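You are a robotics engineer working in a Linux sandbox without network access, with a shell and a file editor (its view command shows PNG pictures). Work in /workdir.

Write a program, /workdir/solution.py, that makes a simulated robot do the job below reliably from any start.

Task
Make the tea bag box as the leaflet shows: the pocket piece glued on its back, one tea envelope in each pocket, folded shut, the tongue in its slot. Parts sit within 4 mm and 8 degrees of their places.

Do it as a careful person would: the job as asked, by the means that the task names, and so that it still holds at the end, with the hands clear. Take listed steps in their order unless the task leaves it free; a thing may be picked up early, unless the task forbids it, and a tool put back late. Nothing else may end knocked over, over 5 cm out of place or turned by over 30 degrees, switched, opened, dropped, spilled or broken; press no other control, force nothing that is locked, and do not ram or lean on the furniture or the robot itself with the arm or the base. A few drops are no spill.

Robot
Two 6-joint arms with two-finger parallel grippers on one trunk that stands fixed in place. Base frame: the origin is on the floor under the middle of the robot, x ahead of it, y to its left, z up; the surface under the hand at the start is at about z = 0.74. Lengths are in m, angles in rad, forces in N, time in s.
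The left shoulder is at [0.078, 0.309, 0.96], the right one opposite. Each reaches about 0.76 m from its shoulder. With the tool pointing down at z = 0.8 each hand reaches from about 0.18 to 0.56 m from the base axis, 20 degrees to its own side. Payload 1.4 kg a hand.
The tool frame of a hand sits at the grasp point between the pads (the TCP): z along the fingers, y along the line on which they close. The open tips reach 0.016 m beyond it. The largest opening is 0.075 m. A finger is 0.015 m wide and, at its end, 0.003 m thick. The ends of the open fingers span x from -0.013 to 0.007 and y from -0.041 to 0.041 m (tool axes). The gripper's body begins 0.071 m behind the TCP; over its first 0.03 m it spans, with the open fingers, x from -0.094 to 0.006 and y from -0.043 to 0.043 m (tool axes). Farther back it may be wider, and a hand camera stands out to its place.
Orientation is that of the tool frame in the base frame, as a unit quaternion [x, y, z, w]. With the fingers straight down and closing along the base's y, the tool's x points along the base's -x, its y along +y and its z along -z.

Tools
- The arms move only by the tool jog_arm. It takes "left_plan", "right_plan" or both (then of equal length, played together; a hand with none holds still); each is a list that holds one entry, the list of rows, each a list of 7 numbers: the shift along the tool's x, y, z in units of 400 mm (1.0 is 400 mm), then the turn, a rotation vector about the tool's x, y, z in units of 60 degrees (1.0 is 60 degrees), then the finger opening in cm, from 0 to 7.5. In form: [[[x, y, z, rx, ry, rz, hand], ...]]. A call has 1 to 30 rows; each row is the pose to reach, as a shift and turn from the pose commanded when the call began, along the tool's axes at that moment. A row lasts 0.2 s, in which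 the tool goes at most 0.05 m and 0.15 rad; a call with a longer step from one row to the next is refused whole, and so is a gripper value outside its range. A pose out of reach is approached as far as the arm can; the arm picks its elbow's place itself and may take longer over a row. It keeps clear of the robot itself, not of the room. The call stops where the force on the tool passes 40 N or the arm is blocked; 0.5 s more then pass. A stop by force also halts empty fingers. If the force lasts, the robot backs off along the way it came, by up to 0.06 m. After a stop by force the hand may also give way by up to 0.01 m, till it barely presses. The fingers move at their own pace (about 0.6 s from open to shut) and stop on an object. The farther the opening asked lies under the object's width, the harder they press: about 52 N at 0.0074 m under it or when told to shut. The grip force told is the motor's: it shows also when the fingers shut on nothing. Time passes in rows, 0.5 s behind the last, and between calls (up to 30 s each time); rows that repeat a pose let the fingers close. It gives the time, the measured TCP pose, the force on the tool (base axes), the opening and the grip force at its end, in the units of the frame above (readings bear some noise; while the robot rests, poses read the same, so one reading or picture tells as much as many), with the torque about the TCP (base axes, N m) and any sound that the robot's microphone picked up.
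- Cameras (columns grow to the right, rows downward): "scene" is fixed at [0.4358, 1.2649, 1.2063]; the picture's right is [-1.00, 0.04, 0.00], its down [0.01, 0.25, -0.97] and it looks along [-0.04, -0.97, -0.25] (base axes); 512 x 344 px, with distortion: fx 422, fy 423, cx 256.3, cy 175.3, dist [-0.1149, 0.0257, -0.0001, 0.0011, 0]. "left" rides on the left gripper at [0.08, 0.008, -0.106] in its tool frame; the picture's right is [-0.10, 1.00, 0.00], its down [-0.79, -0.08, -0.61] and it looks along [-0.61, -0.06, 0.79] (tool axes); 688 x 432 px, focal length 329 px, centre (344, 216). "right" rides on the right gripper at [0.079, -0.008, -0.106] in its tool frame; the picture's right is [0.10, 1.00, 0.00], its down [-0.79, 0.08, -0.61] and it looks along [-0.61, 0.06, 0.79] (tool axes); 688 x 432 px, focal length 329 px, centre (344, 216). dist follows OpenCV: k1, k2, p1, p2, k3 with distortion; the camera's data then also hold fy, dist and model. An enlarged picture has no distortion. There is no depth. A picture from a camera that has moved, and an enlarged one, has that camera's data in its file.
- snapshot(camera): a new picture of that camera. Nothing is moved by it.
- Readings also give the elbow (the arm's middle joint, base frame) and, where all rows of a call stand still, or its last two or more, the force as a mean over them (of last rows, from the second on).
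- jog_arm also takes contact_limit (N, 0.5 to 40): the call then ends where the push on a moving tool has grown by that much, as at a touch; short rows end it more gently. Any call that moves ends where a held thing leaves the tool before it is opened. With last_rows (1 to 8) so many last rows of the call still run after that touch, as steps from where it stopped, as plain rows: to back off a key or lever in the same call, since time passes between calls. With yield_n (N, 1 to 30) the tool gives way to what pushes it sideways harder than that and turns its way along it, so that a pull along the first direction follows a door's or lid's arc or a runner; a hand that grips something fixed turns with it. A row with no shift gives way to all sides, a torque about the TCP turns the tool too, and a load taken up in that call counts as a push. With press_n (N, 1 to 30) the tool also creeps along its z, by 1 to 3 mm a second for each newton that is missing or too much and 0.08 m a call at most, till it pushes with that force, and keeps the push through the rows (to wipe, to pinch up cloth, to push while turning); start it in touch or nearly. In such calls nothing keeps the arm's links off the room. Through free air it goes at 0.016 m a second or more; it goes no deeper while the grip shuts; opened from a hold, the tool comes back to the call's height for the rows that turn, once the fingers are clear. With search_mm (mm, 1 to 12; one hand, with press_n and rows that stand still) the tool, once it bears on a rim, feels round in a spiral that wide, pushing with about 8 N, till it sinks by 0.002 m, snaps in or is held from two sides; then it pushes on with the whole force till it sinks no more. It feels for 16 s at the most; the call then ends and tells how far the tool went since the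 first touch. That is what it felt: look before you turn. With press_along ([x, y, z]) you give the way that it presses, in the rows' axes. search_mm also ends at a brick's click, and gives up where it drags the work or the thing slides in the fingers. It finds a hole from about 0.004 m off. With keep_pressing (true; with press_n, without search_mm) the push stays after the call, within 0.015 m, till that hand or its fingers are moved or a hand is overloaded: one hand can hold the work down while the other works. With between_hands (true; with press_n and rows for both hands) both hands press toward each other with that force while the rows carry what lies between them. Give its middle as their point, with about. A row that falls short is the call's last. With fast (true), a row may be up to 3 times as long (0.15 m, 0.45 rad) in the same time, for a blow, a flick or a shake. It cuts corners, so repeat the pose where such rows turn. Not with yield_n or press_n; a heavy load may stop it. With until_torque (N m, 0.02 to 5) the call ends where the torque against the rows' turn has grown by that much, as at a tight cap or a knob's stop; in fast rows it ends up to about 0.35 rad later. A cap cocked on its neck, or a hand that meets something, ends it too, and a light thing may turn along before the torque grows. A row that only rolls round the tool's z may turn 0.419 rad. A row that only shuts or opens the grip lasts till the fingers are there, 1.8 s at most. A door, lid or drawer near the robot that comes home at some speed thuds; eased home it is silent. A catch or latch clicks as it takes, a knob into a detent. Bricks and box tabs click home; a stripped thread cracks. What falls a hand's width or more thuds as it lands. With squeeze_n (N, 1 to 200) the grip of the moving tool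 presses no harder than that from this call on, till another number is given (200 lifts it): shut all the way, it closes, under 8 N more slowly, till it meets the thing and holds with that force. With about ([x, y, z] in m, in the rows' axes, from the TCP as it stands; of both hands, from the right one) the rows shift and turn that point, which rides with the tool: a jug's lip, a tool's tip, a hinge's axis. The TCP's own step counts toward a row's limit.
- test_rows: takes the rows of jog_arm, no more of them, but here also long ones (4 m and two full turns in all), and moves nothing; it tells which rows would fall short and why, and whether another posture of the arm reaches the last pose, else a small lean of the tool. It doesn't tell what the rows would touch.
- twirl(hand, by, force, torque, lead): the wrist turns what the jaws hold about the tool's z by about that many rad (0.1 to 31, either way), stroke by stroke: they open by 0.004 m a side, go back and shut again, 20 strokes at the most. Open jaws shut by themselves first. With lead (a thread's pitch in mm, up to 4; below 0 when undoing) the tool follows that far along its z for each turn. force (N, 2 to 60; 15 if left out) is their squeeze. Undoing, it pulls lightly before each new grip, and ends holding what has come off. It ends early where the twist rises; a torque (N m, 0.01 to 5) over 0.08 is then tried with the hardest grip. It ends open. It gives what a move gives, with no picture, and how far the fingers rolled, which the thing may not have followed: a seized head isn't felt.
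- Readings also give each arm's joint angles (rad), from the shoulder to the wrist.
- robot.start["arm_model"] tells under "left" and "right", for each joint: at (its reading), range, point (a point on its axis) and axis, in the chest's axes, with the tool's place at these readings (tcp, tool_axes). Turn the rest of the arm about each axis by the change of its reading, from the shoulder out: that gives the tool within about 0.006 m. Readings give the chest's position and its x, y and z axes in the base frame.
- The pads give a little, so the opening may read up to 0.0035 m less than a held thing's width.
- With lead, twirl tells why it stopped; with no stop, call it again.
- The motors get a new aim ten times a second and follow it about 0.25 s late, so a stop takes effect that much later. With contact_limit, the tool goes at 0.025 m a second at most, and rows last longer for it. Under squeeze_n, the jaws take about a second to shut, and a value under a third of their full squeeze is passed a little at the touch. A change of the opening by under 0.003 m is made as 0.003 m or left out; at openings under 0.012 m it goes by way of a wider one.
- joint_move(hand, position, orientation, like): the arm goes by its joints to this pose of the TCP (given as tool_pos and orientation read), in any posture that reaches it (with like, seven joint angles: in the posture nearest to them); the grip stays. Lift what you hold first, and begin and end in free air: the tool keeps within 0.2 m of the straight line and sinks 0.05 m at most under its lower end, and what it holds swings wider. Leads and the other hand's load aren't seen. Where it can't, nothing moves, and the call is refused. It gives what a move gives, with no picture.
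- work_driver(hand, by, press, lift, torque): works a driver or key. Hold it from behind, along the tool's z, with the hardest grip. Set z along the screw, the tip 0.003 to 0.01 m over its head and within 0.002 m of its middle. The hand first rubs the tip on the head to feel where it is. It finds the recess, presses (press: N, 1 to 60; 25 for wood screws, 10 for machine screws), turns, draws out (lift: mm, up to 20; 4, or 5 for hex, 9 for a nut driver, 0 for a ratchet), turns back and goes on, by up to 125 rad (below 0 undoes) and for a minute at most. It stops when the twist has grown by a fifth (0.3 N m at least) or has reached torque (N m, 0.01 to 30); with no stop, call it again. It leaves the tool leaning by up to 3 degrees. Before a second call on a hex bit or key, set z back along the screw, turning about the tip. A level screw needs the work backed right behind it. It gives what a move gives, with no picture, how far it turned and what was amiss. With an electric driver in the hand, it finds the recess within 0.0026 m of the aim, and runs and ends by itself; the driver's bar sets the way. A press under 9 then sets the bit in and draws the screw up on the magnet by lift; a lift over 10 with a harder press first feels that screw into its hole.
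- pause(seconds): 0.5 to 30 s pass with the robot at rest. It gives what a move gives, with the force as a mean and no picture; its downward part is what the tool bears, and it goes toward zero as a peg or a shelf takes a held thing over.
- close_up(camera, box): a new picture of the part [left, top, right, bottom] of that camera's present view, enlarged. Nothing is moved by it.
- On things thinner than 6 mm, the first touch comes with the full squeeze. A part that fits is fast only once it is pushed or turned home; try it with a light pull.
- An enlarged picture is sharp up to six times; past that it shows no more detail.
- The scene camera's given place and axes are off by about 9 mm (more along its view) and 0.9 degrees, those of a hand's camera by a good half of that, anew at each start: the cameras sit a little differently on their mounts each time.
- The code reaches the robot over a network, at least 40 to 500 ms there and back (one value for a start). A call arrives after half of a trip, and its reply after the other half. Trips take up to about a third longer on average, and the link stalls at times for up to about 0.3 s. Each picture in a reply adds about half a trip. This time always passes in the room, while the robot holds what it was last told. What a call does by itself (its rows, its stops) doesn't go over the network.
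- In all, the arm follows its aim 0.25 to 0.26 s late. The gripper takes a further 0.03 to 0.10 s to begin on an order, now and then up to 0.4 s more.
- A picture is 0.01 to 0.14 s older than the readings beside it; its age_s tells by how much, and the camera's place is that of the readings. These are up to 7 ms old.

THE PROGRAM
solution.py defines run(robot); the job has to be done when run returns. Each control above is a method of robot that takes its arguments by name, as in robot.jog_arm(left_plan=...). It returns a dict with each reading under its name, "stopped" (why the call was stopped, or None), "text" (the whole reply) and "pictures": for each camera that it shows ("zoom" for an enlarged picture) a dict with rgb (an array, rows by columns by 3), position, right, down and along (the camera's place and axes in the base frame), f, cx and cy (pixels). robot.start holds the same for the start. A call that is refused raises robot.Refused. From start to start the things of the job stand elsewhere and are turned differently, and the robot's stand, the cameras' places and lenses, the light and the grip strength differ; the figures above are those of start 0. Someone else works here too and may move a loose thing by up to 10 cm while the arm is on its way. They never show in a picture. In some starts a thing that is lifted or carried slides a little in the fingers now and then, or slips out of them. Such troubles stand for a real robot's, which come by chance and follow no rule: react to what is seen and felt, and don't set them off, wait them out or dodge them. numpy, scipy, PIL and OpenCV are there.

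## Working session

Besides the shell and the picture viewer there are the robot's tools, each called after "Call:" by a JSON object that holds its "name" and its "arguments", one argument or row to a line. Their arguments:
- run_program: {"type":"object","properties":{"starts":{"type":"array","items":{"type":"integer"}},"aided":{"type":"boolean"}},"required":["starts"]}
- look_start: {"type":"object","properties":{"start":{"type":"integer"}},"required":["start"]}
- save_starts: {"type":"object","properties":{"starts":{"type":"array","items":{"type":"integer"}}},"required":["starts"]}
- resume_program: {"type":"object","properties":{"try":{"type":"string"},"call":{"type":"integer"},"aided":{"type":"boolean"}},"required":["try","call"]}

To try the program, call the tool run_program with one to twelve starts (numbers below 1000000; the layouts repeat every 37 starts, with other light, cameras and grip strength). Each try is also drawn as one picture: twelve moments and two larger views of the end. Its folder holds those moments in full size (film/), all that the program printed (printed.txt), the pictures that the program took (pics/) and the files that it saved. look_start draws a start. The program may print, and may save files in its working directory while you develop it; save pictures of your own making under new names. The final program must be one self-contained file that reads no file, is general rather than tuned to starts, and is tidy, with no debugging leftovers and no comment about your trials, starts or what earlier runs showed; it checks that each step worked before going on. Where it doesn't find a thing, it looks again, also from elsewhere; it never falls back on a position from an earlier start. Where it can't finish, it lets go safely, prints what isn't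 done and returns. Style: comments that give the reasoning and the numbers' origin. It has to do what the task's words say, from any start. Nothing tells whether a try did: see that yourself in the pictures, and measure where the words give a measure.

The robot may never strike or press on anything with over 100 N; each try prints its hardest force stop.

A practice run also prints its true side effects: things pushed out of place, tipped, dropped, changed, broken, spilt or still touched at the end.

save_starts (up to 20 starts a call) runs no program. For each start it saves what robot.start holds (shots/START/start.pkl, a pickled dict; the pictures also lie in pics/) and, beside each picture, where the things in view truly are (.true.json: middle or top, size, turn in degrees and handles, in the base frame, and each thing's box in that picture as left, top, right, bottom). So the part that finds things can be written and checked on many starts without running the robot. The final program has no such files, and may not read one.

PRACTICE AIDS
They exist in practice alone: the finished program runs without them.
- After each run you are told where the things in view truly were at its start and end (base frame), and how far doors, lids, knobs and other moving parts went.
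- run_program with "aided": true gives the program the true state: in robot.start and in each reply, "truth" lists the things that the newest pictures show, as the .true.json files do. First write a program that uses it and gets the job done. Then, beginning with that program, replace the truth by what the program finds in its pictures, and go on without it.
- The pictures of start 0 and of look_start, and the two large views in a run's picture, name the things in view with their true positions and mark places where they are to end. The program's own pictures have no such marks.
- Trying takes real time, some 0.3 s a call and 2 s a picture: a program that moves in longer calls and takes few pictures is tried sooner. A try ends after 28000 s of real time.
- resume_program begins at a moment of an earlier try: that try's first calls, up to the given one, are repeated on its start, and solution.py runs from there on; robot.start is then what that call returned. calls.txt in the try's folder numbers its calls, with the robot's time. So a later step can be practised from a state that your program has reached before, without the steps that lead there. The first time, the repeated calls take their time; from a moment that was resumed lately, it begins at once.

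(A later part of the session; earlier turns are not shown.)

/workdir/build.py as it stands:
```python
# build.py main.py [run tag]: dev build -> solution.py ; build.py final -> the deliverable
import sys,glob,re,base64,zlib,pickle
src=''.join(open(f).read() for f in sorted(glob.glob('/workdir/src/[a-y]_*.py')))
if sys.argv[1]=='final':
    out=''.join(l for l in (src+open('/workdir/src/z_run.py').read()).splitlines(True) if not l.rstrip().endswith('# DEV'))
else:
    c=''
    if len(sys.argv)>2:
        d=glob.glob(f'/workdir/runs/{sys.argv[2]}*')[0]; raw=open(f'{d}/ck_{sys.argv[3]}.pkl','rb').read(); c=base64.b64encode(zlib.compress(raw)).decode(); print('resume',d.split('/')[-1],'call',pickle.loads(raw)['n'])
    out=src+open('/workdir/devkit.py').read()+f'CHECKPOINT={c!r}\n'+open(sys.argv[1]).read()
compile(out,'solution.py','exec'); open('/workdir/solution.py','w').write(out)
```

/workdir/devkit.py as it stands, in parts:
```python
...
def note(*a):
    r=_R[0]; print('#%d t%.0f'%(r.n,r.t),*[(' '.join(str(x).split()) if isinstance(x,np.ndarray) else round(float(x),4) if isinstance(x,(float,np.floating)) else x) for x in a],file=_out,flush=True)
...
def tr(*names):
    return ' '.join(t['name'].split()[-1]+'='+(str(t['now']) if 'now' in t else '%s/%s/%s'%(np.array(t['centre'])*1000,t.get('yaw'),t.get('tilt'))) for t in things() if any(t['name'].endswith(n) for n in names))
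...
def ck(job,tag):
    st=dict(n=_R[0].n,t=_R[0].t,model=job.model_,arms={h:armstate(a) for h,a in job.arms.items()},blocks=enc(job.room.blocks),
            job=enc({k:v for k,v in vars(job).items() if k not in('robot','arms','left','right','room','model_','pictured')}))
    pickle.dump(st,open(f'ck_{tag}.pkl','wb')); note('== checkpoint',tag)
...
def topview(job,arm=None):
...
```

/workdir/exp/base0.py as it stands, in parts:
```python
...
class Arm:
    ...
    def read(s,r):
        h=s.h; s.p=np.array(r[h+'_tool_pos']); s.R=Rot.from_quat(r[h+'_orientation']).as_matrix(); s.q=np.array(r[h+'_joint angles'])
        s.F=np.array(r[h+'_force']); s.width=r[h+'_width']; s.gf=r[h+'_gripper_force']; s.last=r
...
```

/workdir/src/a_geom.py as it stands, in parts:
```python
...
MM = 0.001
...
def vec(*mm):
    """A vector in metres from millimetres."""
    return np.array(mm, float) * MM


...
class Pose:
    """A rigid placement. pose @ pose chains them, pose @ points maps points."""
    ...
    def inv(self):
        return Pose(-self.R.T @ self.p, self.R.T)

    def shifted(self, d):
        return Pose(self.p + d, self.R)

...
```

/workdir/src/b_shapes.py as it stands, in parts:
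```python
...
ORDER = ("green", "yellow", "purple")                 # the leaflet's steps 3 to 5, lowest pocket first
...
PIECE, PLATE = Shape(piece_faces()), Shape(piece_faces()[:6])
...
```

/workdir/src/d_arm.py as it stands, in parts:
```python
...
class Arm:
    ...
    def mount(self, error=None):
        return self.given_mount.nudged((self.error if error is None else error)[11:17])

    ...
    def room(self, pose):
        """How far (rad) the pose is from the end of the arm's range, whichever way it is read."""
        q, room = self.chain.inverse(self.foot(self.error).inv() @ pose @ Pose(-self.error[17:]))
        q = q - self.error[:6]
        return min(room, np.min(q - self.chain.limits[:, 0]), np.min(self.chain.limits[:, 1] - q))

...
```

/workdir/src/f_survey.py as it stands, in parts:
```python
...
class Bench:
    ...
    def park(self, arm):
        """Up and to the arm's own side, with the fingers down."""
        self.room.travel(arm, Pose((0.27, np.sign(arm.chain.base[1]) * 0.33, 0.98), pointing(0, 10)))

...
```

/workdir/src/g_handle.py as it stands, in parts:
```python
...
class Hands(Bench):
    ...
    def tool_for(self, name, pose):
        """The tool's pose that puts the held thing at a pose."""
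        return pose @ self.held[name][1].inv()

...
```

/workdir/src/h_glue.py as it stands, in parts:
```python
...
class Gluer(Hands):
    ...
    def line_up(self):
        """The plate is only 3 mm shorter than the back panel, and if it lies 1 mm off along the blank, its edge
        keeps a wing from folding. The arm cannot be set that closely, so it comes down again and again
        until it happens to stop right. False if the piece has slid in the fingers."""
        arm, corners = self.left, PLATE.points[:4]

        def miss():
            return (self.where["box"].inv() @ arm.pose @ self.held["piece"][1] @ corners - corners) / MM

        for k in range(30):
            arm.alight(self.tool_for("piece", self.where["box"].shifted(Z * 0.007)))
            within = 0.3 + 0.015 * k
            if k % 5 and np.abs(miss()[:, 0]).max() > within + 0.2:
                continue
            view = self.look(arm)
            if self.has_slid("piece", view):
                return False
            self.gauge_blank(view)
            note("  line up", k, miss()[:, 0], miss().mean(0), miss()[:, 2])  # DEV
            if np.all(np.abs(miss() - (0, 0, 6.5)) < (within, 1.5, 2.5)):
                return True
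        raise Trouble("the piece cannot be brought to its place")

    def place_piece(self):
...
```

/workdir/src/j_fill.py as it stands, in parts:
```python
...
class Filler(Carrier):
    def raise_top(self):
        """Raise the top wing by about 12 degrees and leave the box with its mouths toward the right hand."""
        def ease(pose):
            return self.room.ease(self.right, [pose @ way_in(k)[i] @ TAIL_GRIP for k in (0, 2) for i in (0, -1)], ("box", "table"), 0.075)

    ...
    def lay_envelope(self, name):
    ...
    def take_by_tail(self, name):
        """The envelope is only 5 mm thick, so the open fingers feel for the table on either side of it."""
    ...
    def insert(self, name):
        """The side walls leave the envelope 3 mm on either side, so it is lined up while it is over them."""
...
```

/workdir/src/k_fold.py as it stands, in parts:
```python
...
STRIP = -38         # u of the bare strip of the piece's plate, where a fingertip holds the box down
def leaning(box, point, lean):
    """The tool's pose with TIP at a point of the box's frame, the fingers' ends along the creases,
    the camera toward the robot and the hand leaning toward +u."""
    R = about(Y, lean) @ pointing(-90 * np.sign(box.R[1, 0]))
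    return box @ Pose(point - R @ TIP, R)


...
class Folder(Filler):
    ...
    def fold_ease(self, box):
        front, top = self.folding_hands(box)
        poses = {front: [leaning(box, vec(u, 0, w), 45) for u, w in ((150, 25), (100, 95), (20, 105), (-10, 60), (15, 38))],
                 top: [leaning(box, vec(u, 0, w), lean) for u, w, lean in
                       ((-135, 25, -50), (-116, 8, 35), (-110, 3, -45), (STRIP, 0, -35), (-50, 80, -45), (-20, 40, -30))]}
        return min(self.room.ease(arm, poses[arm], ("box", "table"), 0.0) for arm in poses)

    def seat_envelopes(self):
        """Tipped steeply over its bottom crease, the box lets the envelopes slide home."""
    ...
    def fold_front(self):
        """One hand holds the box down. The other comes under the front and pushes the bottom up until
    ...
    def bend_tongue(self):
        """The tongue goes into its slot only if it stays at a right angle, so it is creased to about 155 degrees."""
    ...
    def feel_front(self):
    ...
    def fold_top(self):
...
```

```bash
cd /workdir; cat src/k_fold.py devkit.py dev0.py; cat m3.py; cat o
```

```text
# ------------------------------------------------------------------------------------------------
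# Steps 6 to 9: folding. The box lies across the robot, and each hand works on the wing on its own
# side with the tips of its shut fingers, leaning outward so that the two hands keep apart.
# ------------------------------------------------------------------------------------------------
STRIP = -38         # u of the bare strip of the piece's plate, where a fingertip holds the box down


def leaning(box, point, lean):
    """The tool's pose with TIP at a point of the box's frame, the fingers' ends along the creases,
    the camera toward the robot and the hand leaning toward +u."""
    R = about(Y, lean) @ pointing(-90 * np.sign(box.R[1, 0]))
    return box @ Pose(point - R @ TIP, R)


def resting(box, u, w, lean):
    """The same with the lower edge of the fingers' ends at u and w."""
    return leaning(box, vec(u, 0, w) - about(Y, lean) @ vec(3 * np.sign(lean), 0, 0), lean)


def pushing(box, angles, crease, distance, lean, gap=0.0):
    """The same with the fingers' ends (6 mm thick together) on the outside of the front or the flap,
    at a distance from its crease. While the panel is less steep than the fingers' flank (which
    tapers by 14 degrees), its far edge lies on the flank instead."""
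    (u, way), end = CREASES[crease], FRONT_END if crease == FRONT else CREASES[TONGUE][0]
    R = about(Y, -way * max(angles[crease - 1] + angles[crease], 104 - abs(lean)))
    offset = vec(u + way * distance - end, 0, -gap - 3 * abs(R[:, 2] @ about(Y, lean)[:, 0]))
    return leaning(box, panel_frames(angles)[crease + 1] @ vec(end, 0, -CARD) + R @ offset, lean)


def between(*stations, step=10):
    """Angles on the way through these, at most step degrees apart."""
    way = [np.array(stations[0], float)]
    for station in stations[1:]:
        way += list(np.linspace(way[-1], station, int(np.abs(way[-1] - station).max() / step) + 2)[1:])
    return way


class Folder(Filler):
    def folding_hands(self, box):
        """The hand on the front's side and the one on the top's."""
        return (self.left, self.right) if box.R[1, 0] > 0 else (self.right, self.left)

    def fold_ease(self, box):
        front, top = self.folding_hands(box)
        poses = {front: [leaning(box, vec(u, 0, w), 45) for u, w in ((150, 25), (100, 95), (20, 105), (-10, 60), (15, 38))],
                 top: [leaning(box, vec(u, 0, w), lean) for u, w, lean in
                       ((-135, 25, -50), (-116, 8, 35), (-110, 3, -45), (STRIP, 0, -35), (-50, 80, -45), (-20, 40, -30))]}
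        return min(self.room.ease(arm, poses[arm], ("box", "table"), 0.0) for arm in poses)

    def seat_envelopes(self):
        """Tipped steeply over its bottom crease, the box lets the envelopes slide home."""
        places = [p for p in self.free_places() if abs(p.R[1, 0]) > 0.7]
        places = sorted(places, key=lambda p: np.linalg.norm(p.minus(self.where["box"]) * (1, 1, 1, 0, 0, 0.1)))
        places = [p for p in places if self.fold_ease(p) > 0.8]
        note("  fold places", len(places))  # DEV
        pose = self.take_box_to([[p, tipped(p, BOTTOM, 30), tipped(p, BOTTOM, 57)] for p in places])[0]
        arm = self.arms[self.held["box"][0]]
        self.tip_box(pose, BOTTOM, 57)
        self.set_down(pose)

    def hold_down(self, arm, u, w, lean, force):
        """Set the shut fingertips on a level part of the box and press."""
        pose = resting(self.where["box"], u, w, lean)
        arm.creep(pose.shifted(Z * 0.004), step=0.012)
        arm.settle()
        if not arm.press(force, 0.012):
            raise Trouble("the fingertips have not met the box")
        note("  holding", arm.hand, (arm.pose.p - pose.p) @ self.where["box"].R / MM, arm.force)  # DEV

    def sweep(self, arm, crease, *stations):
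        """Push a wing through these stations: the angles of its two creases, the fingertips' distance
        from the outer one, and the hand's lean."""
        for *pair, distance, lean in between(*stations):
            angles = self.angles.copy()
            angles[crease - 1:crease + 1] = pair
            arm.creep(pushing(self.where["box"], angles, crease, distance, lean), step=0.012)
            if DEBUG: self.robot.snapshot(camera=arm.hand); note(np.array(pair), distance, tr(*HING), arm.force)  # DEV

    def fold_front(self):
        """One hand holds the box down. The other comes under the front and pushes the bottom up until
        it meets the piece; it slides down the upright front, folds that over and stays on it."""
        arm, holder = self.folding_hands(self.where["box"])
        holder.opening = arm.opening = 0
        self.park(arm)
        self.room.travel(holder, leaning(self.where["box"], vec(STRIP, 0, 0), -35) @ back(0.08))
        self.measure_creases(self.look(holder))
        self.hold_down(holder, STRIP, 0.8, -35, 3)
        self.measure_creases(self.look(holder), 1)
        box, (bottom, front) = self.where["box"], self.angles[:2]
        start = pushing(box, self.angles - 12 * np.eye(5)[BOTTOM], FRONT, 70, 45)
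        self.room.travel(arm, start.shifted(box.R @ vec(50, 0, 10)))
        arm.creep(start, step=0.02)
        self.sweep(arm, FRONT, (bottom - 12, front, 70, 45), (bottom + 5, front + 2, 70, 45), (90, 8, 70, 45),
                   (90, 12, 22, 45), (90, 58, 20, 45), (90, 78, 20, 48))
        self.hold_down(arm, 28, 38, 48, 4)
        self.angles[:2] = 90, 90
        holder.go(holder.goal @ back(0.07), step=0.01)
        self.measure_creases(self.look(holder), 2)

    def bend_tongue(self):
        """The tongue goes into its slot only if it stays at a right angle, so it is creased to about 155 degrees."""
        arm = self.folding_hands(self.where["box"])[1]

        def fork(lean, gap, top=None):
            """The fingers on either side of the tongue, their ends short of its crease by gap."""
            angles = self.angles if top is None else (0, 0, top, 0, 0)
            crease = panel_frames(angles)[FLAP + 1] @ vec(CREASES[TONGUE][0], 0, -CARD / 2)
            return leaning(self.where["box"], crease, lean) @ back(gap * MM)

        def wipe(u, w, lean):
            """The inner finger's lowest edge at w, and at u from the crease of the flat flap."""
            return leaning(self.where["box"], vec(CREASES[TONGUE][0] + u, 0, w) - about(Y, lean) @ vec(9, 0, 0), lean)

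        def st(tag): self.robot.snapshot(camera=arm.hand); note(tag, tr(*HING), arm.force)  # DEV
        # It is taken between the fingertips and turned up.
        arm.opening = 1.6
        arm.go(fork(-50, 70), fork(-50, 40), step=0.015)
        self.measure_creases(self.look(arm), 3)
        arm.creep(fork(-50, 14), step=0.015)
        arm.settle()
        self.measure_creases(self.look(arm), 2)
        arm.creep(fork(-50, 1.5), step=0.005)
        arm.fingers(0.3, squeeze_n=200)
        st("forked")  # DEV
        arm.creep(fork(22, 1.5), step=0.02)
        st("rolled")  # DEV
        # The inner finger presses the flap on the table, and the outer one wipes the tongue over and down.
        arm.fingers(1.2)
        arm.creep(wipe(9, 4, 20))
        arm.settle()
        if not arm.press(2, 0.012):
            raise Trouble("the fingertips have not met the flap")
        w = (self.where["box"].inv() @ arm.pose @ TIP)[2] / MM - 9 * np.sin(np.radians(20))
        st(w)  # DEV
        arm.trim = np.zeros(6)
        arm.creep(wipe(14.5, w + 0.2, 20), step=0.003)
        arm.settle()
        arm.creep(wipe(18.5, w + 0.2, 13), wipe(21, w + 0.2, 7), step=0.003)
        arm.settle()
        st("wiped")  # DEV
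        # That has flattened the top's crease, so the wing is raised again by the tongue.
        arm.trim = np.zeros(6)
        arm.creep(wipe(18, w + 4, 12), fork(5, 9, 3), fork(5, 2.5, 3))
        arm.settle()
        arm.fingers(0, squeeze_n=8)
        st("pinched")  # DEV
        arm.creep(fork(13, 2.5, 15), fork(20, 2.5, 32), step=0.01)
        st("raised")  # DEV
        arm.fingers(1.6)
        arm.go(fork(20, 15, 32), fork(0, 30, 25), step=0.008)
        self.angles[TOP:] = 13, 1, 88
        st("bent")  # DEV

    def sight_slot(self, view, spread):
        slot = self.slot
        sights = [(view, shape, colour, lambda x, shape=shape, camera=view.camera: (slot.nudged(x) @ shape.points, camera))
                  for shape, colour in ((SLIT, "dark"), (OVAL, "white"))]
        x, shares = fit(sights, spread, ROUGH)
        note("  slot", shares, x[:3] @ slot.R / MM, np.degrees(x[5]))  # DEV
        if shares.max() < 0.5:
            raise Trouble("the slot is not to be made out")
        self.slot = slot.nudged(x)

    def feel_front(self):
        box = self.where["box"]
        arm = self.folding_hands(box)[1]
        self.slot = Pose(box @ vec(-15.5, 0, 37.5), about(Z, box.yaw))
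        arm.opening = 0
        arm.go(leaning(box, vec(-60, 0, 75), 0), step=0.015)
        arm.creep(resting(self.slot, -12, 12, 0), step=0.03)
        self.sight_slot(self.look(arm), (0.01, 0.01, 0.002, 1e-4, 1e-4, 0.03))
        arm.creep(resting(self.slot, -12, 3, 0))
        arm.settle()
        if not arm.press(2, 0.012):
            raise Trouble("the fingertips have not met the box")
        note("  front at", self.slot.inv() @ arm.pose @ TIP / MM, arm.force)  # DEV
        self.slot = self.slot.shifted(Z * (arm.pose @ TIP - self.slot.p)[2])
        arm.go(resting(self.slot, -12, 15, 0))

    def fold_top(self):
        box = self.where["box"]
        holder, arm = self.folding_hands(box)
        arm.go(leaning(box, vec(-140, 0, 40), -45), step=0.015)
        self.measure_creases(self.look(arm), 2)
        box, (top, flap) = self.where["box"], self.angles[TOP:TONGUE]
        start = pushing(box, self.angles, FLAP, 21.5, -45)
        start = start.shifted(Z * max(0, TABLE + 0.003 - (start @ TIP)[2]))
        arm.creep(start.shifted(box.R @ vec(-15, 0, 0)), step=0.012)
        arm.settle()
        arm.creep(start)
        self.sweep(arm, FLAP, (top + 5, flap + 1, 21.5, -45), (30, 5, 21.5, -45), (90, 6, 21.5, -45), (93, 15, 21.5, -45), (92, 60, 21.5, -26))

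    def tuck(self):
        holder, arm = self.folding_hands(self.slot)

        def hook(u, w, lean=3):
            """The rear finger's inner edge at u and w."""
            return leaning(self.slot, vec(u, 0, w) + about(Y, lean) @ vec(7, 0, 0), lean)

        def look(w):
            """Where the tongue's crease is, and how far that is ahead of the rear finger."""
            view = self.look(arm)
            bare = copy.copy(view)
            bare.hidden = view.hidden.copy()
            bare.hide(self.slot @ (np.array([(u, v, w) for u in (-9, 7) for v in (-14, 14) for w in (1, 4)]) * MM))
            self.sight_slot(bare, (0.003, 0.003, 0.0002, 1e-4, 1e-4, 0.01))
            u = (self.slot.inv() @ arm.pose @ TIP)[0] / MM - 7
            slope = about(Y, -2.9 * (w - 1))
            pose, share = locate([view], PRINT, "white", self.slot @ Pose(vec(u, 0, w) + slope @ vec(11, 0, 0), slope),
                                 (0.004, 0.004, 0.0005, 0.01, 0.01, 0.02))
            crease = (self.slot.inv() @ pose.p)[0] / MM
            note("  crease", share, crease, crease - u, (self.slot.inv() @ arm.pose @ TIP) / MM, tr(*HING), arm.force)  # DEV
            return crease, crease - u

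        arm.opening = 1.4
        arm.creep(hook(-11, 11, -26), hook(-10, 9.5, -12), hook(-10, 9, 0), hook(-14, 8.5), step=0.004)
        crease, reach = look(8.5)
        for u, w, tries in ((-1.8, 8.5, 5), (-1.5, 7, 3), (-1, 5, 1), (-0.5, 3.5, 1), (0, 2, 1), (0, 0.5, 1), (0, -1, 1), (0, -2.5, 1)):
            for _ in range(tries):
                arm.creep(hook(u - reach, w), step=0.004)
                if w > 3:
                    arm.settle()
                note("aim", u, w)  # DEV
                crease, seen = look(w)
                reach = seen if w > 6 else reach
                if abs(crease - u) < 0.6:
                    break


DEBUG = True  # DEV
Job = Folder  # DEV

# ---------------- DEV HARNESS ----------------
import pickle,base64,zlib,traceback,sys
np.set_printoptions(precision=2,suppress=True,linewidth=200)
_out=open('out.txt','w'); _R=[None]
def note(*a):
    r=_R[0]; print('#%d t%.0f'%(r.n,r.t),*[(' '.join(str(x).split()) if isinstance(x,np.ndarray) else round(float(x),4) if isinstance(x,(float,np.floating)) else x) for x in a],file=_out,flush=True)
class Log:
    def __init__(s,robot,n=0):
        s.r=robot; s.start=robot.start; s.Refused=robot.Refused; s.log=[]; s.n=n; s.t=robot.start.get('time',0); s.truth=robot.start.get('truth'); s.pics=0
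    def __getattr__(s,name):
        def f(**kw):
            s.n+=1; r=getattr(s.r,name)(**kw); s.t=r.get('time',s.t)
            if r.get('truth'): s.truth=r['truth']
            ex=[l for l in r['text'].split('\n') if not l.startswith(('time','left','right','chest','taken','stops so far')) and 'times; it has' not in l]
            if ex: note('   !!',ex)
            s.log.append((s.n,name,kw,{k:v for k,v in r.items() if k not in('pictures','text')})); return r
        return f
def things():
    T=_R[0].truth or []; return T['things'] if isinstance(T,dict) else T
def tr(*names):
    return ' '.join(t['name'].split()[-1]+'='+(str(t['now']) if 'now' in t else '%s/%s/%s'%(np.array(t['centre'])*1000,t.get('yaw'),t.get('tilt'))) for t in things() if any(t['name'].endswith(n) for n in names))
HING=('box','bottom','front','top','flap','tongue')
def enc(o):
    if isinstance(o,Pose): return ('POSE',o.p,o.R)
    if isinstance(o,dict): return {k:enc(v) for k,v in o.items()}
    if isinstance(o,(list,tuple)): return type(o)(enc(v) for v in o)
    return o
def dec(o):
    if isinstance(o,tuple) and len(o)==3 and isinstance(o[0],str) and o[0]=='POSE': return Pose(o[1],o[2])
    if isinstance(o,dict): return {k:dec(v) for k,v in o.items()}
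    if isinstance(o,(list,tuple)): return type(o)(dec(v) for v in o)
    return o
def armstate(a): return enc({k:v for k,v in vars(a).items() if k not in('robot','chain')})
def ck(job,tag):
    st=dict(n=_R[0].n,t=_R[0].t,model=job.model_,arms={h:armstate(a) for h,a in job.arms.items()},blocks=enc(job.room.blocks),
            job=enc({k:v for k,v in vars(job).items() if k not in('robot','arms','left','right','room','model_','pictured')}))
    pickle.dump(st,open(f'ck_{tag}.pkl','wb')); note('== checkpoint',tag)
def restore(cls,robot,st):
    job=cls.__new__(cls); job.robot=robot; job.arms={}; job.model_=st['model']
    for h in('left','right'):
        a=job.arms[h]=Arm.__new__(Arm); a.robot=robot; a.chain=Chain(st['model'],h); vars(a).update(dec(st['arms'][h]))
    job.left,job.right=job.arms['left'],job.arms['right']; job.room=Room(job.arms); job.room.blocks=dec(st['blocks']); vars(job).update(dec(st['job'])); job.pictured={}; return job
_views=[]
_vinit=View.__init__
def _vi(s,arm,picture,whole=None):
    _vinit(s,arm,picture,whole); _views.append(dict(n=_R[0].n,zoom=whole is not None,hand=arm.hand,arm=armstate(arm),pos=list(picture['position']),truth=_R[0].truth))
if 'OFFLINE' not in globals(): View.__init__=_vi
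def scene(tag,p,w=70):
    robot=_R[0]; c=JOB[0].model_['scene']; d=np.array(p)-c['position']; z=d@c['along']; W,H=c['size']
    u=c['cx']+c['f']*(d@c['right'])/z; v=c['cy']+c['f']*(d@c['down'])/z; hh=w*H/W
    u=np.clip(u,w,W-w); v=np.clip(v,hh,H-hh)
    robot.close_up(camera='scene',box=[int(u-w),int(v-hh),int(u+w),int(v+hh)]); note(tag,tr(*HING))
JOB=[None]
def run(robot):
    cls=globals().get('Job',Bench)
    if CHECKPOINT:
        st=pickle.loads(zlib.decompress(base64.b64decode(CHECKPOINT))); robot=_R[0]=Log(robot,st['n']); robot.t=st['t']; job=restore(cls,robot,st)
    else:
        robot=_R[0]=Log(robot); job=cls(robot); c=robot.start['pictures']['scene']
        job.model_={k:robot.start[k] for k in('arm_model','chest position','chest axes')}
        job.model_['scene']={**{k:v for k,v in c.items() if k!='rgb'},'size':c['rgb'].shape[1::-1]}
    JOB[0]=job
    try: main(job)
    except Exception: note('CRASH',traceback.format_exc())
    finally: note('end cpu',time.process_time()); pickle.dump({'model':job.model_,'log':robot.log,'views':_views},open('log.pkl','wb'))
def topview(job,arm=None):
    arm=arm or job.left; box=job.where['box']; c=box@vec(-82,0,0); ahead=heading(c-arm.chain.base)
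    poses=[facing(c,pointing(ahead+y,p),d) for d in(.2,.23) for p in(-20,-10,0,10,20) for y in(0,20,-20,40,-40,60,-60,80,-80)]
    poses=sorted(poses,key=lambda p:np.linalg.norm((box.inv()@(p@arm.mount()).p-vec(-100,0,200))*(1,.6,.5)))
    job.room.travel(arm,first_good(poses,lambda p:job.room.ease(arm,[p]),'topview')); view=job.look(arm)
    z=job.enlarge(view, box@(np.array([(u,v,0) for u in(-127,-40) for v in(-42,42)])*MM))
    b,s=locate([view],BOX,'card',box,(.003,.003,.003,.02,.02,.02)); z.hide(b@PIECE.points,None,3); b,s=locate([z],BLANK,'card',b,(.003,.003,.003,.02,.02,.02),(12,8,5,3,2)); o=[]
    for vs in (range(-35,-25),range(25,35)):
        us=np.arange(-48,-41,.05); px=z.pixels(b@(np.array([[(u,y,1.2) for u in us] for y in vs]).reshape(-1,3)*MM))
        g=gaussian_filter1d(map_coordinates(z.rgb[...,0].astype(float),[px[:,1],px[:,0]],order=1).reshape(len(vs),-1).mean(0),2,order=1); o+=[us[np.argmax(g)]+44.5,g.max()]
    note('PIECE OFFSET',round(s,2),'cam',b.inv()@view.camera.p/MM,'u',(o[0]+o[2])/2,'yaw',np.degrees((o[0]-o[2])/60),np.array(o[1::2]))
def edge(job,down=0):
    arm=job.left; view=job.look(arm); job.gauge_blank(view); b=job.where['box']; P=arm.pose@job.held['piece'][1]; o=[]
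    h=1.2+(0 if down else (b.inv()@P@vec(-44.5,0,0))[2]/MM)
    z=job.enlarge(view,b@np.array([vec(-44.5,-39,h),vec(-44.5,39,h)]))
    for vs in (range(-35,-25),range(25,35)):
        us=np.arange(-48,-41,.05); px=z.pixels(b@(np.array([[(u,y,h) for u in us] for y in vs]).reshape(-1,3)*MM))
        g=gaussian_filter1d(map_coordinates(z.rgb[...,0].astype(float),[px[:,1],px[:,0]],order=1).reshape(len(vs),-1).mean(0),2,order=1); o+=[us[np.argmax(g)]+44.5,g.max()]
    return np.array(o[::2])
def strip(job,down=0):
    arm=job.left; view=job.look(arm); job.gauge_blank(view); b=job.where['box']; P=arm.pose@job.held['piece'][1]; o=[]
    h=35.6+(0 if down else (b.inv()@P@vec(44.5,0,0))[2]/MM)
    z=job.enlarge(view,b@np.array([vec(44.5,-39,h),vec(44.5,39,h),vec(44.5,0,h-36)]))
    for vs in (range(-30,-20),range(20,30)):
        us=np.arange(38,51,.05); px=z.pixels(b@(np.array([[(u,y,h) for u in us] for y in vs]).reshape(-1,3)*MM))
        g=gaussian_filter1d(map_coordinates(z.rgb[...,0].astype(float),[px[:,1],px[:,0]],order=1).reshape(len(vs),-1).mean(0),2,order=1); o+=[us[np.argmin(g)]-44.5]
    return np.array(o)
# offline helpers
import pickle,json,glob,sys,os
OFFLINE=1
for f in sorted(glob.glob('/workdir/src/[a-y]_*.py')): exec(compile(open(f).read(),f,'exec'),globals())
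_cwd=os.getcwd(); os.chdir('/tmp'); exec(open('/workdir/devkit.py').read()); os.chdir(_cwd)
def note(*a): print(*[(' '.join(str(x).split()) if isinstance(x,np.ndarray) else round(float(x),4) if isinstance(x,(float,np.floating)) else x) for x in a])
class Fake:
    def __init__(s,st): s.start=st
def truth(s):
    T={}
    for f in glob.glob(f'/workdir/shots/{s}/pics/*.true.json'):
        d=json.load(open(f)); d=d['things'] if isinstance(d,dict) else d
        for t in d: T[t['name']+str(np.round(t['centre'][0],2)) if 'envelope' in t['name'] else t['name']]=t
    return T
def pic(f):
    c=json.load(open(f[:-4]+'.json')); c['rgb']=cv2.imread(f)[...,::-1].copy(); return c
def rundir(r): return glob.glob(f'/workdir/runs/{r}*')[0]
def views(r,only=None):
    "call number -> View, with the arm as it was then"
    d=rundir(r); lg=pickle.load(open(d+'/log.pkl','rb')); out={}
    files=sorted((f for f in glob.glob(d+'/pics/*.png') if f.endswith(('left.png','right.png','zoom.png')) and '/000_' not in f),key=lambda f:int(os.path.basename(f).split('_')[0]))
    poss=np.array([json.load(open(f[:-4]+'.json'))['position'] for f in files]); k=0; last=None
    for v in lg['views']:
        d=np.linalg.norm(poss-v['pos'],axis=1); d[:k]+=1e-6; k=int(np.argmin(d)); f=files[k]; k+=1
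        def make(v=v,f=f,whole=None):
            a=Arm.__new__(Arm); a.chain=Chain(lg['model'],v['hand']); vars(a).update(dec(v["arm"])); w=View(a,pic(f),whole); w.truth=v['truth']; w.file=f; return w
        if not v.get('zoom'): last=make
        if only and v['n'] not in only: continue
        out[v['n']]=make(whole=last() if v.get('zoom') else None)
    return out
def job_at(r,tag): return restore(globals().get('Job',Bench),None,pickle.load(open(rundir(r)+f'/ck_{tag}.pkl','rb')))
def draw(view,shape,points,img=None,col=(0,255,255)):
    img=view.rgb.copy() if img is None else img
    for p in view.outline(shape,points,view.camera)[2]: cv2.circle(img,tuple(np.round(p).astype(int)),0,col,-1)
    return img
def show(imgs,cols=2,scale=1):
    imgs=[cv2.resize(i,None,fx=scale,fy=scale,interpolation=cv2.INTER_AREA if scale<1 else cv2.INTER_CUBIC) for i in imgs]
    while len(imgs)%cols: imgs.append(imgs[0]*0)
    cv2.imwrite('/tmp/m.png',np.vstack([np.hstack(imgs[i:i+cols]) for i in range(0,len(imgs),cols)])[...,::-1])
def fake(s):
    "a job whose things are where they truly are at start s"
    st=pickle.load(open(f'/workdir/shots/{s}/start.pkl','rb')); T=truth(s); job=Job(Fake(st))
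    def P(t,z,R=np.eye(3),d=0): return Pose((*t['centre'][:2],z),about(Z,t['yaw']+d)@R)
    job.put('box',P(T['tea bag box'],.7415,d=-90))
    g=T['glue board']; G=P(g,.74,d=90); r=T['sachet board']; K=P(r,.74,d=90)
    job.put('piece',G@Pose(vec(-57.6+18,0,52.5),about(Z,180)@UPRIGHT)); job.put('bottle',Pose(G@vec(85,0,20)))
    for n,u in(('green',90),('purple',0),('yellow',-90)): job.put(n,K@Pose(vec(u,0,42),about(Z,180)@UPRIGHT))
    job.note_boards(); return job
def main(job):
    self=job; arm=job.left; h=6.5; aside=None
    for i,hn in enumerate((7,7,4,4,2.5,2.5,0)):
        a=strip(job); P=self.where['box'].inv()@arm.pose@self.held['piece'][1]
        arm.fingers(7.5); b=strip(job,1)
        note('DROP grip u',self.held['piece'][1].inv().p[0]/MM,P,a,'shift',b-a)
        if not hn: break
        arm.creep(arm.goal.shifted(Z*-h*MM)); self.where['piece']=self.where['box']; self.close_on(arm,'piece'); arm.go(arm.goal.shifted(Z*.02)); h=hn
        self.room.travel(arm,Pose(vec(330,130,860),arm.goal.R)); self.gauge_piece(); self.hover("piece","box",lambda:self.where["box"],((.02,.004),))
        for k in range(3):
            arm.alight(self.tool_for("piece", self.where["box"].shifted(Z*h*MM)))
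            if k==0: self.gauge_blank(self.look(arm))
    self.let_go('piece',None,.04); topview(job)
#!/bin/bash
# print the log of the newest (or the named) run
d=$(ls -d /workdir/runs/${1}* | tail -1); echo $d; grep -v ' spot \| view \|   left \|   right \|^    \| sight \| unmoved \|  ease ' $d/out.txt | cut -c1-${2:-200}
```

```bash
cd /workdir; python3 - <<'E'
import re
p='src/h_glue.py'; s=open(p).read()
s=s.replace('''        arm, corners = self.left, PLATE.points[:4]

        def miss():
            return (self.where["box"].inv() @ arm.pose @ self.held["piece"][1] @ corners - corners) / MM
''','''        arm, corners = self.left, PLATE.points[:4]
        # Once it is let go, the piece comes to lie 1.1 mm nearer to the camera than it was seen.
        aim = Pose(vec(-1.1 * np.sign((self.held["piece"][1].inv() @ arm.mount().p)[0]), 0, 0))

        def miss():
            return ((self.where["box"] @ aim).inv() @ arm.pose @ self.held["piece"][1] @ corners - corners) / MM
''')
s=s.replace('''self.tool_for("piece", self.where["box"].shifted(Z * 0.007)))''','''self.tool_for("piece", (self.where["box"] @ aim).shifted(Z * 0.007)))''')
open(p,'w').write(s)
p='src/k_fold.py'; s=open(p).read()
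s=s.replace('''        poses = {front: [leaning(box, vec(u, 0, w), 45) for u, w in ((150, 25), (100, 95), (20, 105), (-10, 60), (15, 38))],
                 top: [leaning(box, vec(u, 0, w), lean) for u, w, lean in
                       ((-135, 25, -50), (-116, 8, 35), (-110, 3, -45), (STRIP, 0, -35), (-50, 80, -45), (-20, 40, -30))]}
        return min(self.room.ease(arm, poses[arm], ("box", "table"), 0.0) for arm in poses)
''','''        poses = {front: ((150, 25, 45), (100, 95, 45), (75, 60, 45), (28, 38, 48)),
                 top: ((-160, 55, -50), (-116, 10, -50), (-116, 10, 22), (-104, 2, 22), (-100, 45, 22), (STRIP, 0, -35),
                       (-50, 70, -45), (-25, 50, -26), (-20, 38, 3), (-60, 75, 0))}
        return min(self.room.ease(arm, [leaning(box, vec(u, 0, w), lean) for u, w, lean in poses[arm]], ("box", "table"), 0.0)
                   for arm in poses)
''')
s=s.replace('''        places = [p for p in places if self.fold_ease(p) > 0.8]
''','''        eases = [self.fold_ease(p) for p in places]
        places = [p for least in (0.8, 0.5, 0.3) for p, ease in zip(places, eases) if ease > least]
''')
open(p,'w').write(s)
E
cat > m1.py <<'E'
def main(job):
    job.place_piece(); topview(job); note(tr('piece','box')); ck(job,'piece')
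    job.raise_top(); job.park(job.left); ck(job,'top')
    for name in ORDER:
        job.lay_envelope(name); job.take_by_tail(name); job.insert(name); ck(job,name)
    job.seat_envelopes(); ck(job,'seat')
    job.fold_front(); ck(job,'front')
    job.bend_tongue(); ck(job,'bent')
    job.feel_front(); job.fold_top(); ck(job,'over')
E
python3 build.py m1.py 056_start0 glue
```

```text
resume 056_start0 call 329
```

Call:
{"name": "resume_program", "arguments": {
  "try": "056_start0",
  "call": 329,
  "aided": true
}}

```text
start 0: the program ran to its end; ended at 1125 s after 617 calls; force stops 0; side effects: cozy front is still touched; cozy flap is still touched; picture: runs/062_start0/film.png
truly, at the start (base frame, m): tea bag box middle [0.435, 0.03, 0.741], turned 63.0 degrees; pleated pocket piece middle [0.379, 0.334, 0.792], turned -93.0 degrees; tea envelope middle [0.486, -0.25, 0.782], turned -110.0 degrees; tea envelope middle [0.318, -0.187, 0.782], turned -110.0 degrees; tea envelope middle [0.402, -0.218, 0.782], turned -110.0 degrees; sachet board middle [0.402, -0.218, 0.753], turned -110.0 degrees; tea bag box bottom middle [0.493, 0.001, 0.741], turned to 0.0 degrees (shut 90.0, open 0.0); tea bag box top middle [0.376, 0.06, 0.741], turned to 0.0 degrees (shut 90.0, open 0.0); craft glue middle [0.521, 0.326, 0.814], turned -93.0 degrees; glue board middle [0.436, 0.331, 0.765], turned -93.0 degrees; tea bag box front middle [0.549, -0.028, 0.741], turned to 0.0 degrees (shut 90.0, open 0.0); tea bag box flap middle [0.345, 0.075, 0.741], turned to 0.0 degrees (shut 90.0, open 0.0); tea bag box tongue middle [0.327, 0.084, 0.741], turned to 0.0 degrees (shut 90.0, open 0.0); tea towel middle [0.576, 0.567, 0.761], its own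 corners [[0.457, 0.638, 0.747], [0.457, 0.482, 0.759], [0.693, 0.496, 0.747], [0.693, 0.637, 0.747]], 32% lying open; linen tray middle [0.575, 0.565, 0.76], turned -90.0 degrees; leaflet middle [0.764, -0.067, 0.873], turned -110.0 degrees
truly, at the end (base frame, m): tea bag box middle [0.337, 0.062, 0.741], turned -171.0 degrees; pleated pocket piece middle [0.337, 0.062, 0.759], turned -171.0 degrees; tea bag box flap middle [0.342, 0.03, 0.787], turned to 60.8 degrees (shut 90.0, open 0.0); tea bag box tongue middle [0.339, 0.046, 0.791], turned to 76.6 degrees (shut 90.0, open 0.0); tea bag box bottom middle [0.33, 0.107, 0.76], turned to 91.4 degrees (shut 90.0, open 0.0); tea bag box front middle [0.337, 0.062, 0.778], turned to 89.3 degrees (shut 90.0, open 0.0); tea bag box top middle [0.344, 0.017, 0.761], turned to 91.4 degrees (shut 90.0, open 0.0); sachet board middle [0.402, -0.218, 0.753], turned -110.0 degrees; glue board middle [0.436, 0.331, 0.765], turned -93.0 degrees; craft glue middle [0.521, 0.326, 0.814], turned -94.0 degrees; leaflet middle [0.764, -0.067, 0.873], turned -110.0 degrees
truly, parts that move: tea bag box bottom turns from 90 (shut) to 0 (open) degrees: 0 at the start, 0 to 91.5 on the way, 91.4 at the end; tea bag box top turns from 90 (shut) to 0 (open) degrees: 0 at the start, 0 to 91.4 on the way, 91.4 at the end; tea bag box front turns from 90 (shut) to 0 (open) degrees: 0 at the start, 0 to 89.3 on the way, 89.3 at the end; tea bag box flap turns from 90 (shut) to 0 (open) degrees: 0 at the start, -0.6 to 60.8 on the way, 60.8 at the end; tea bag box tongue turns from 90 (shut) to 0 (open) degrees: 0 at the start, 0 to 163 on the way, 76.6 at the end
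```

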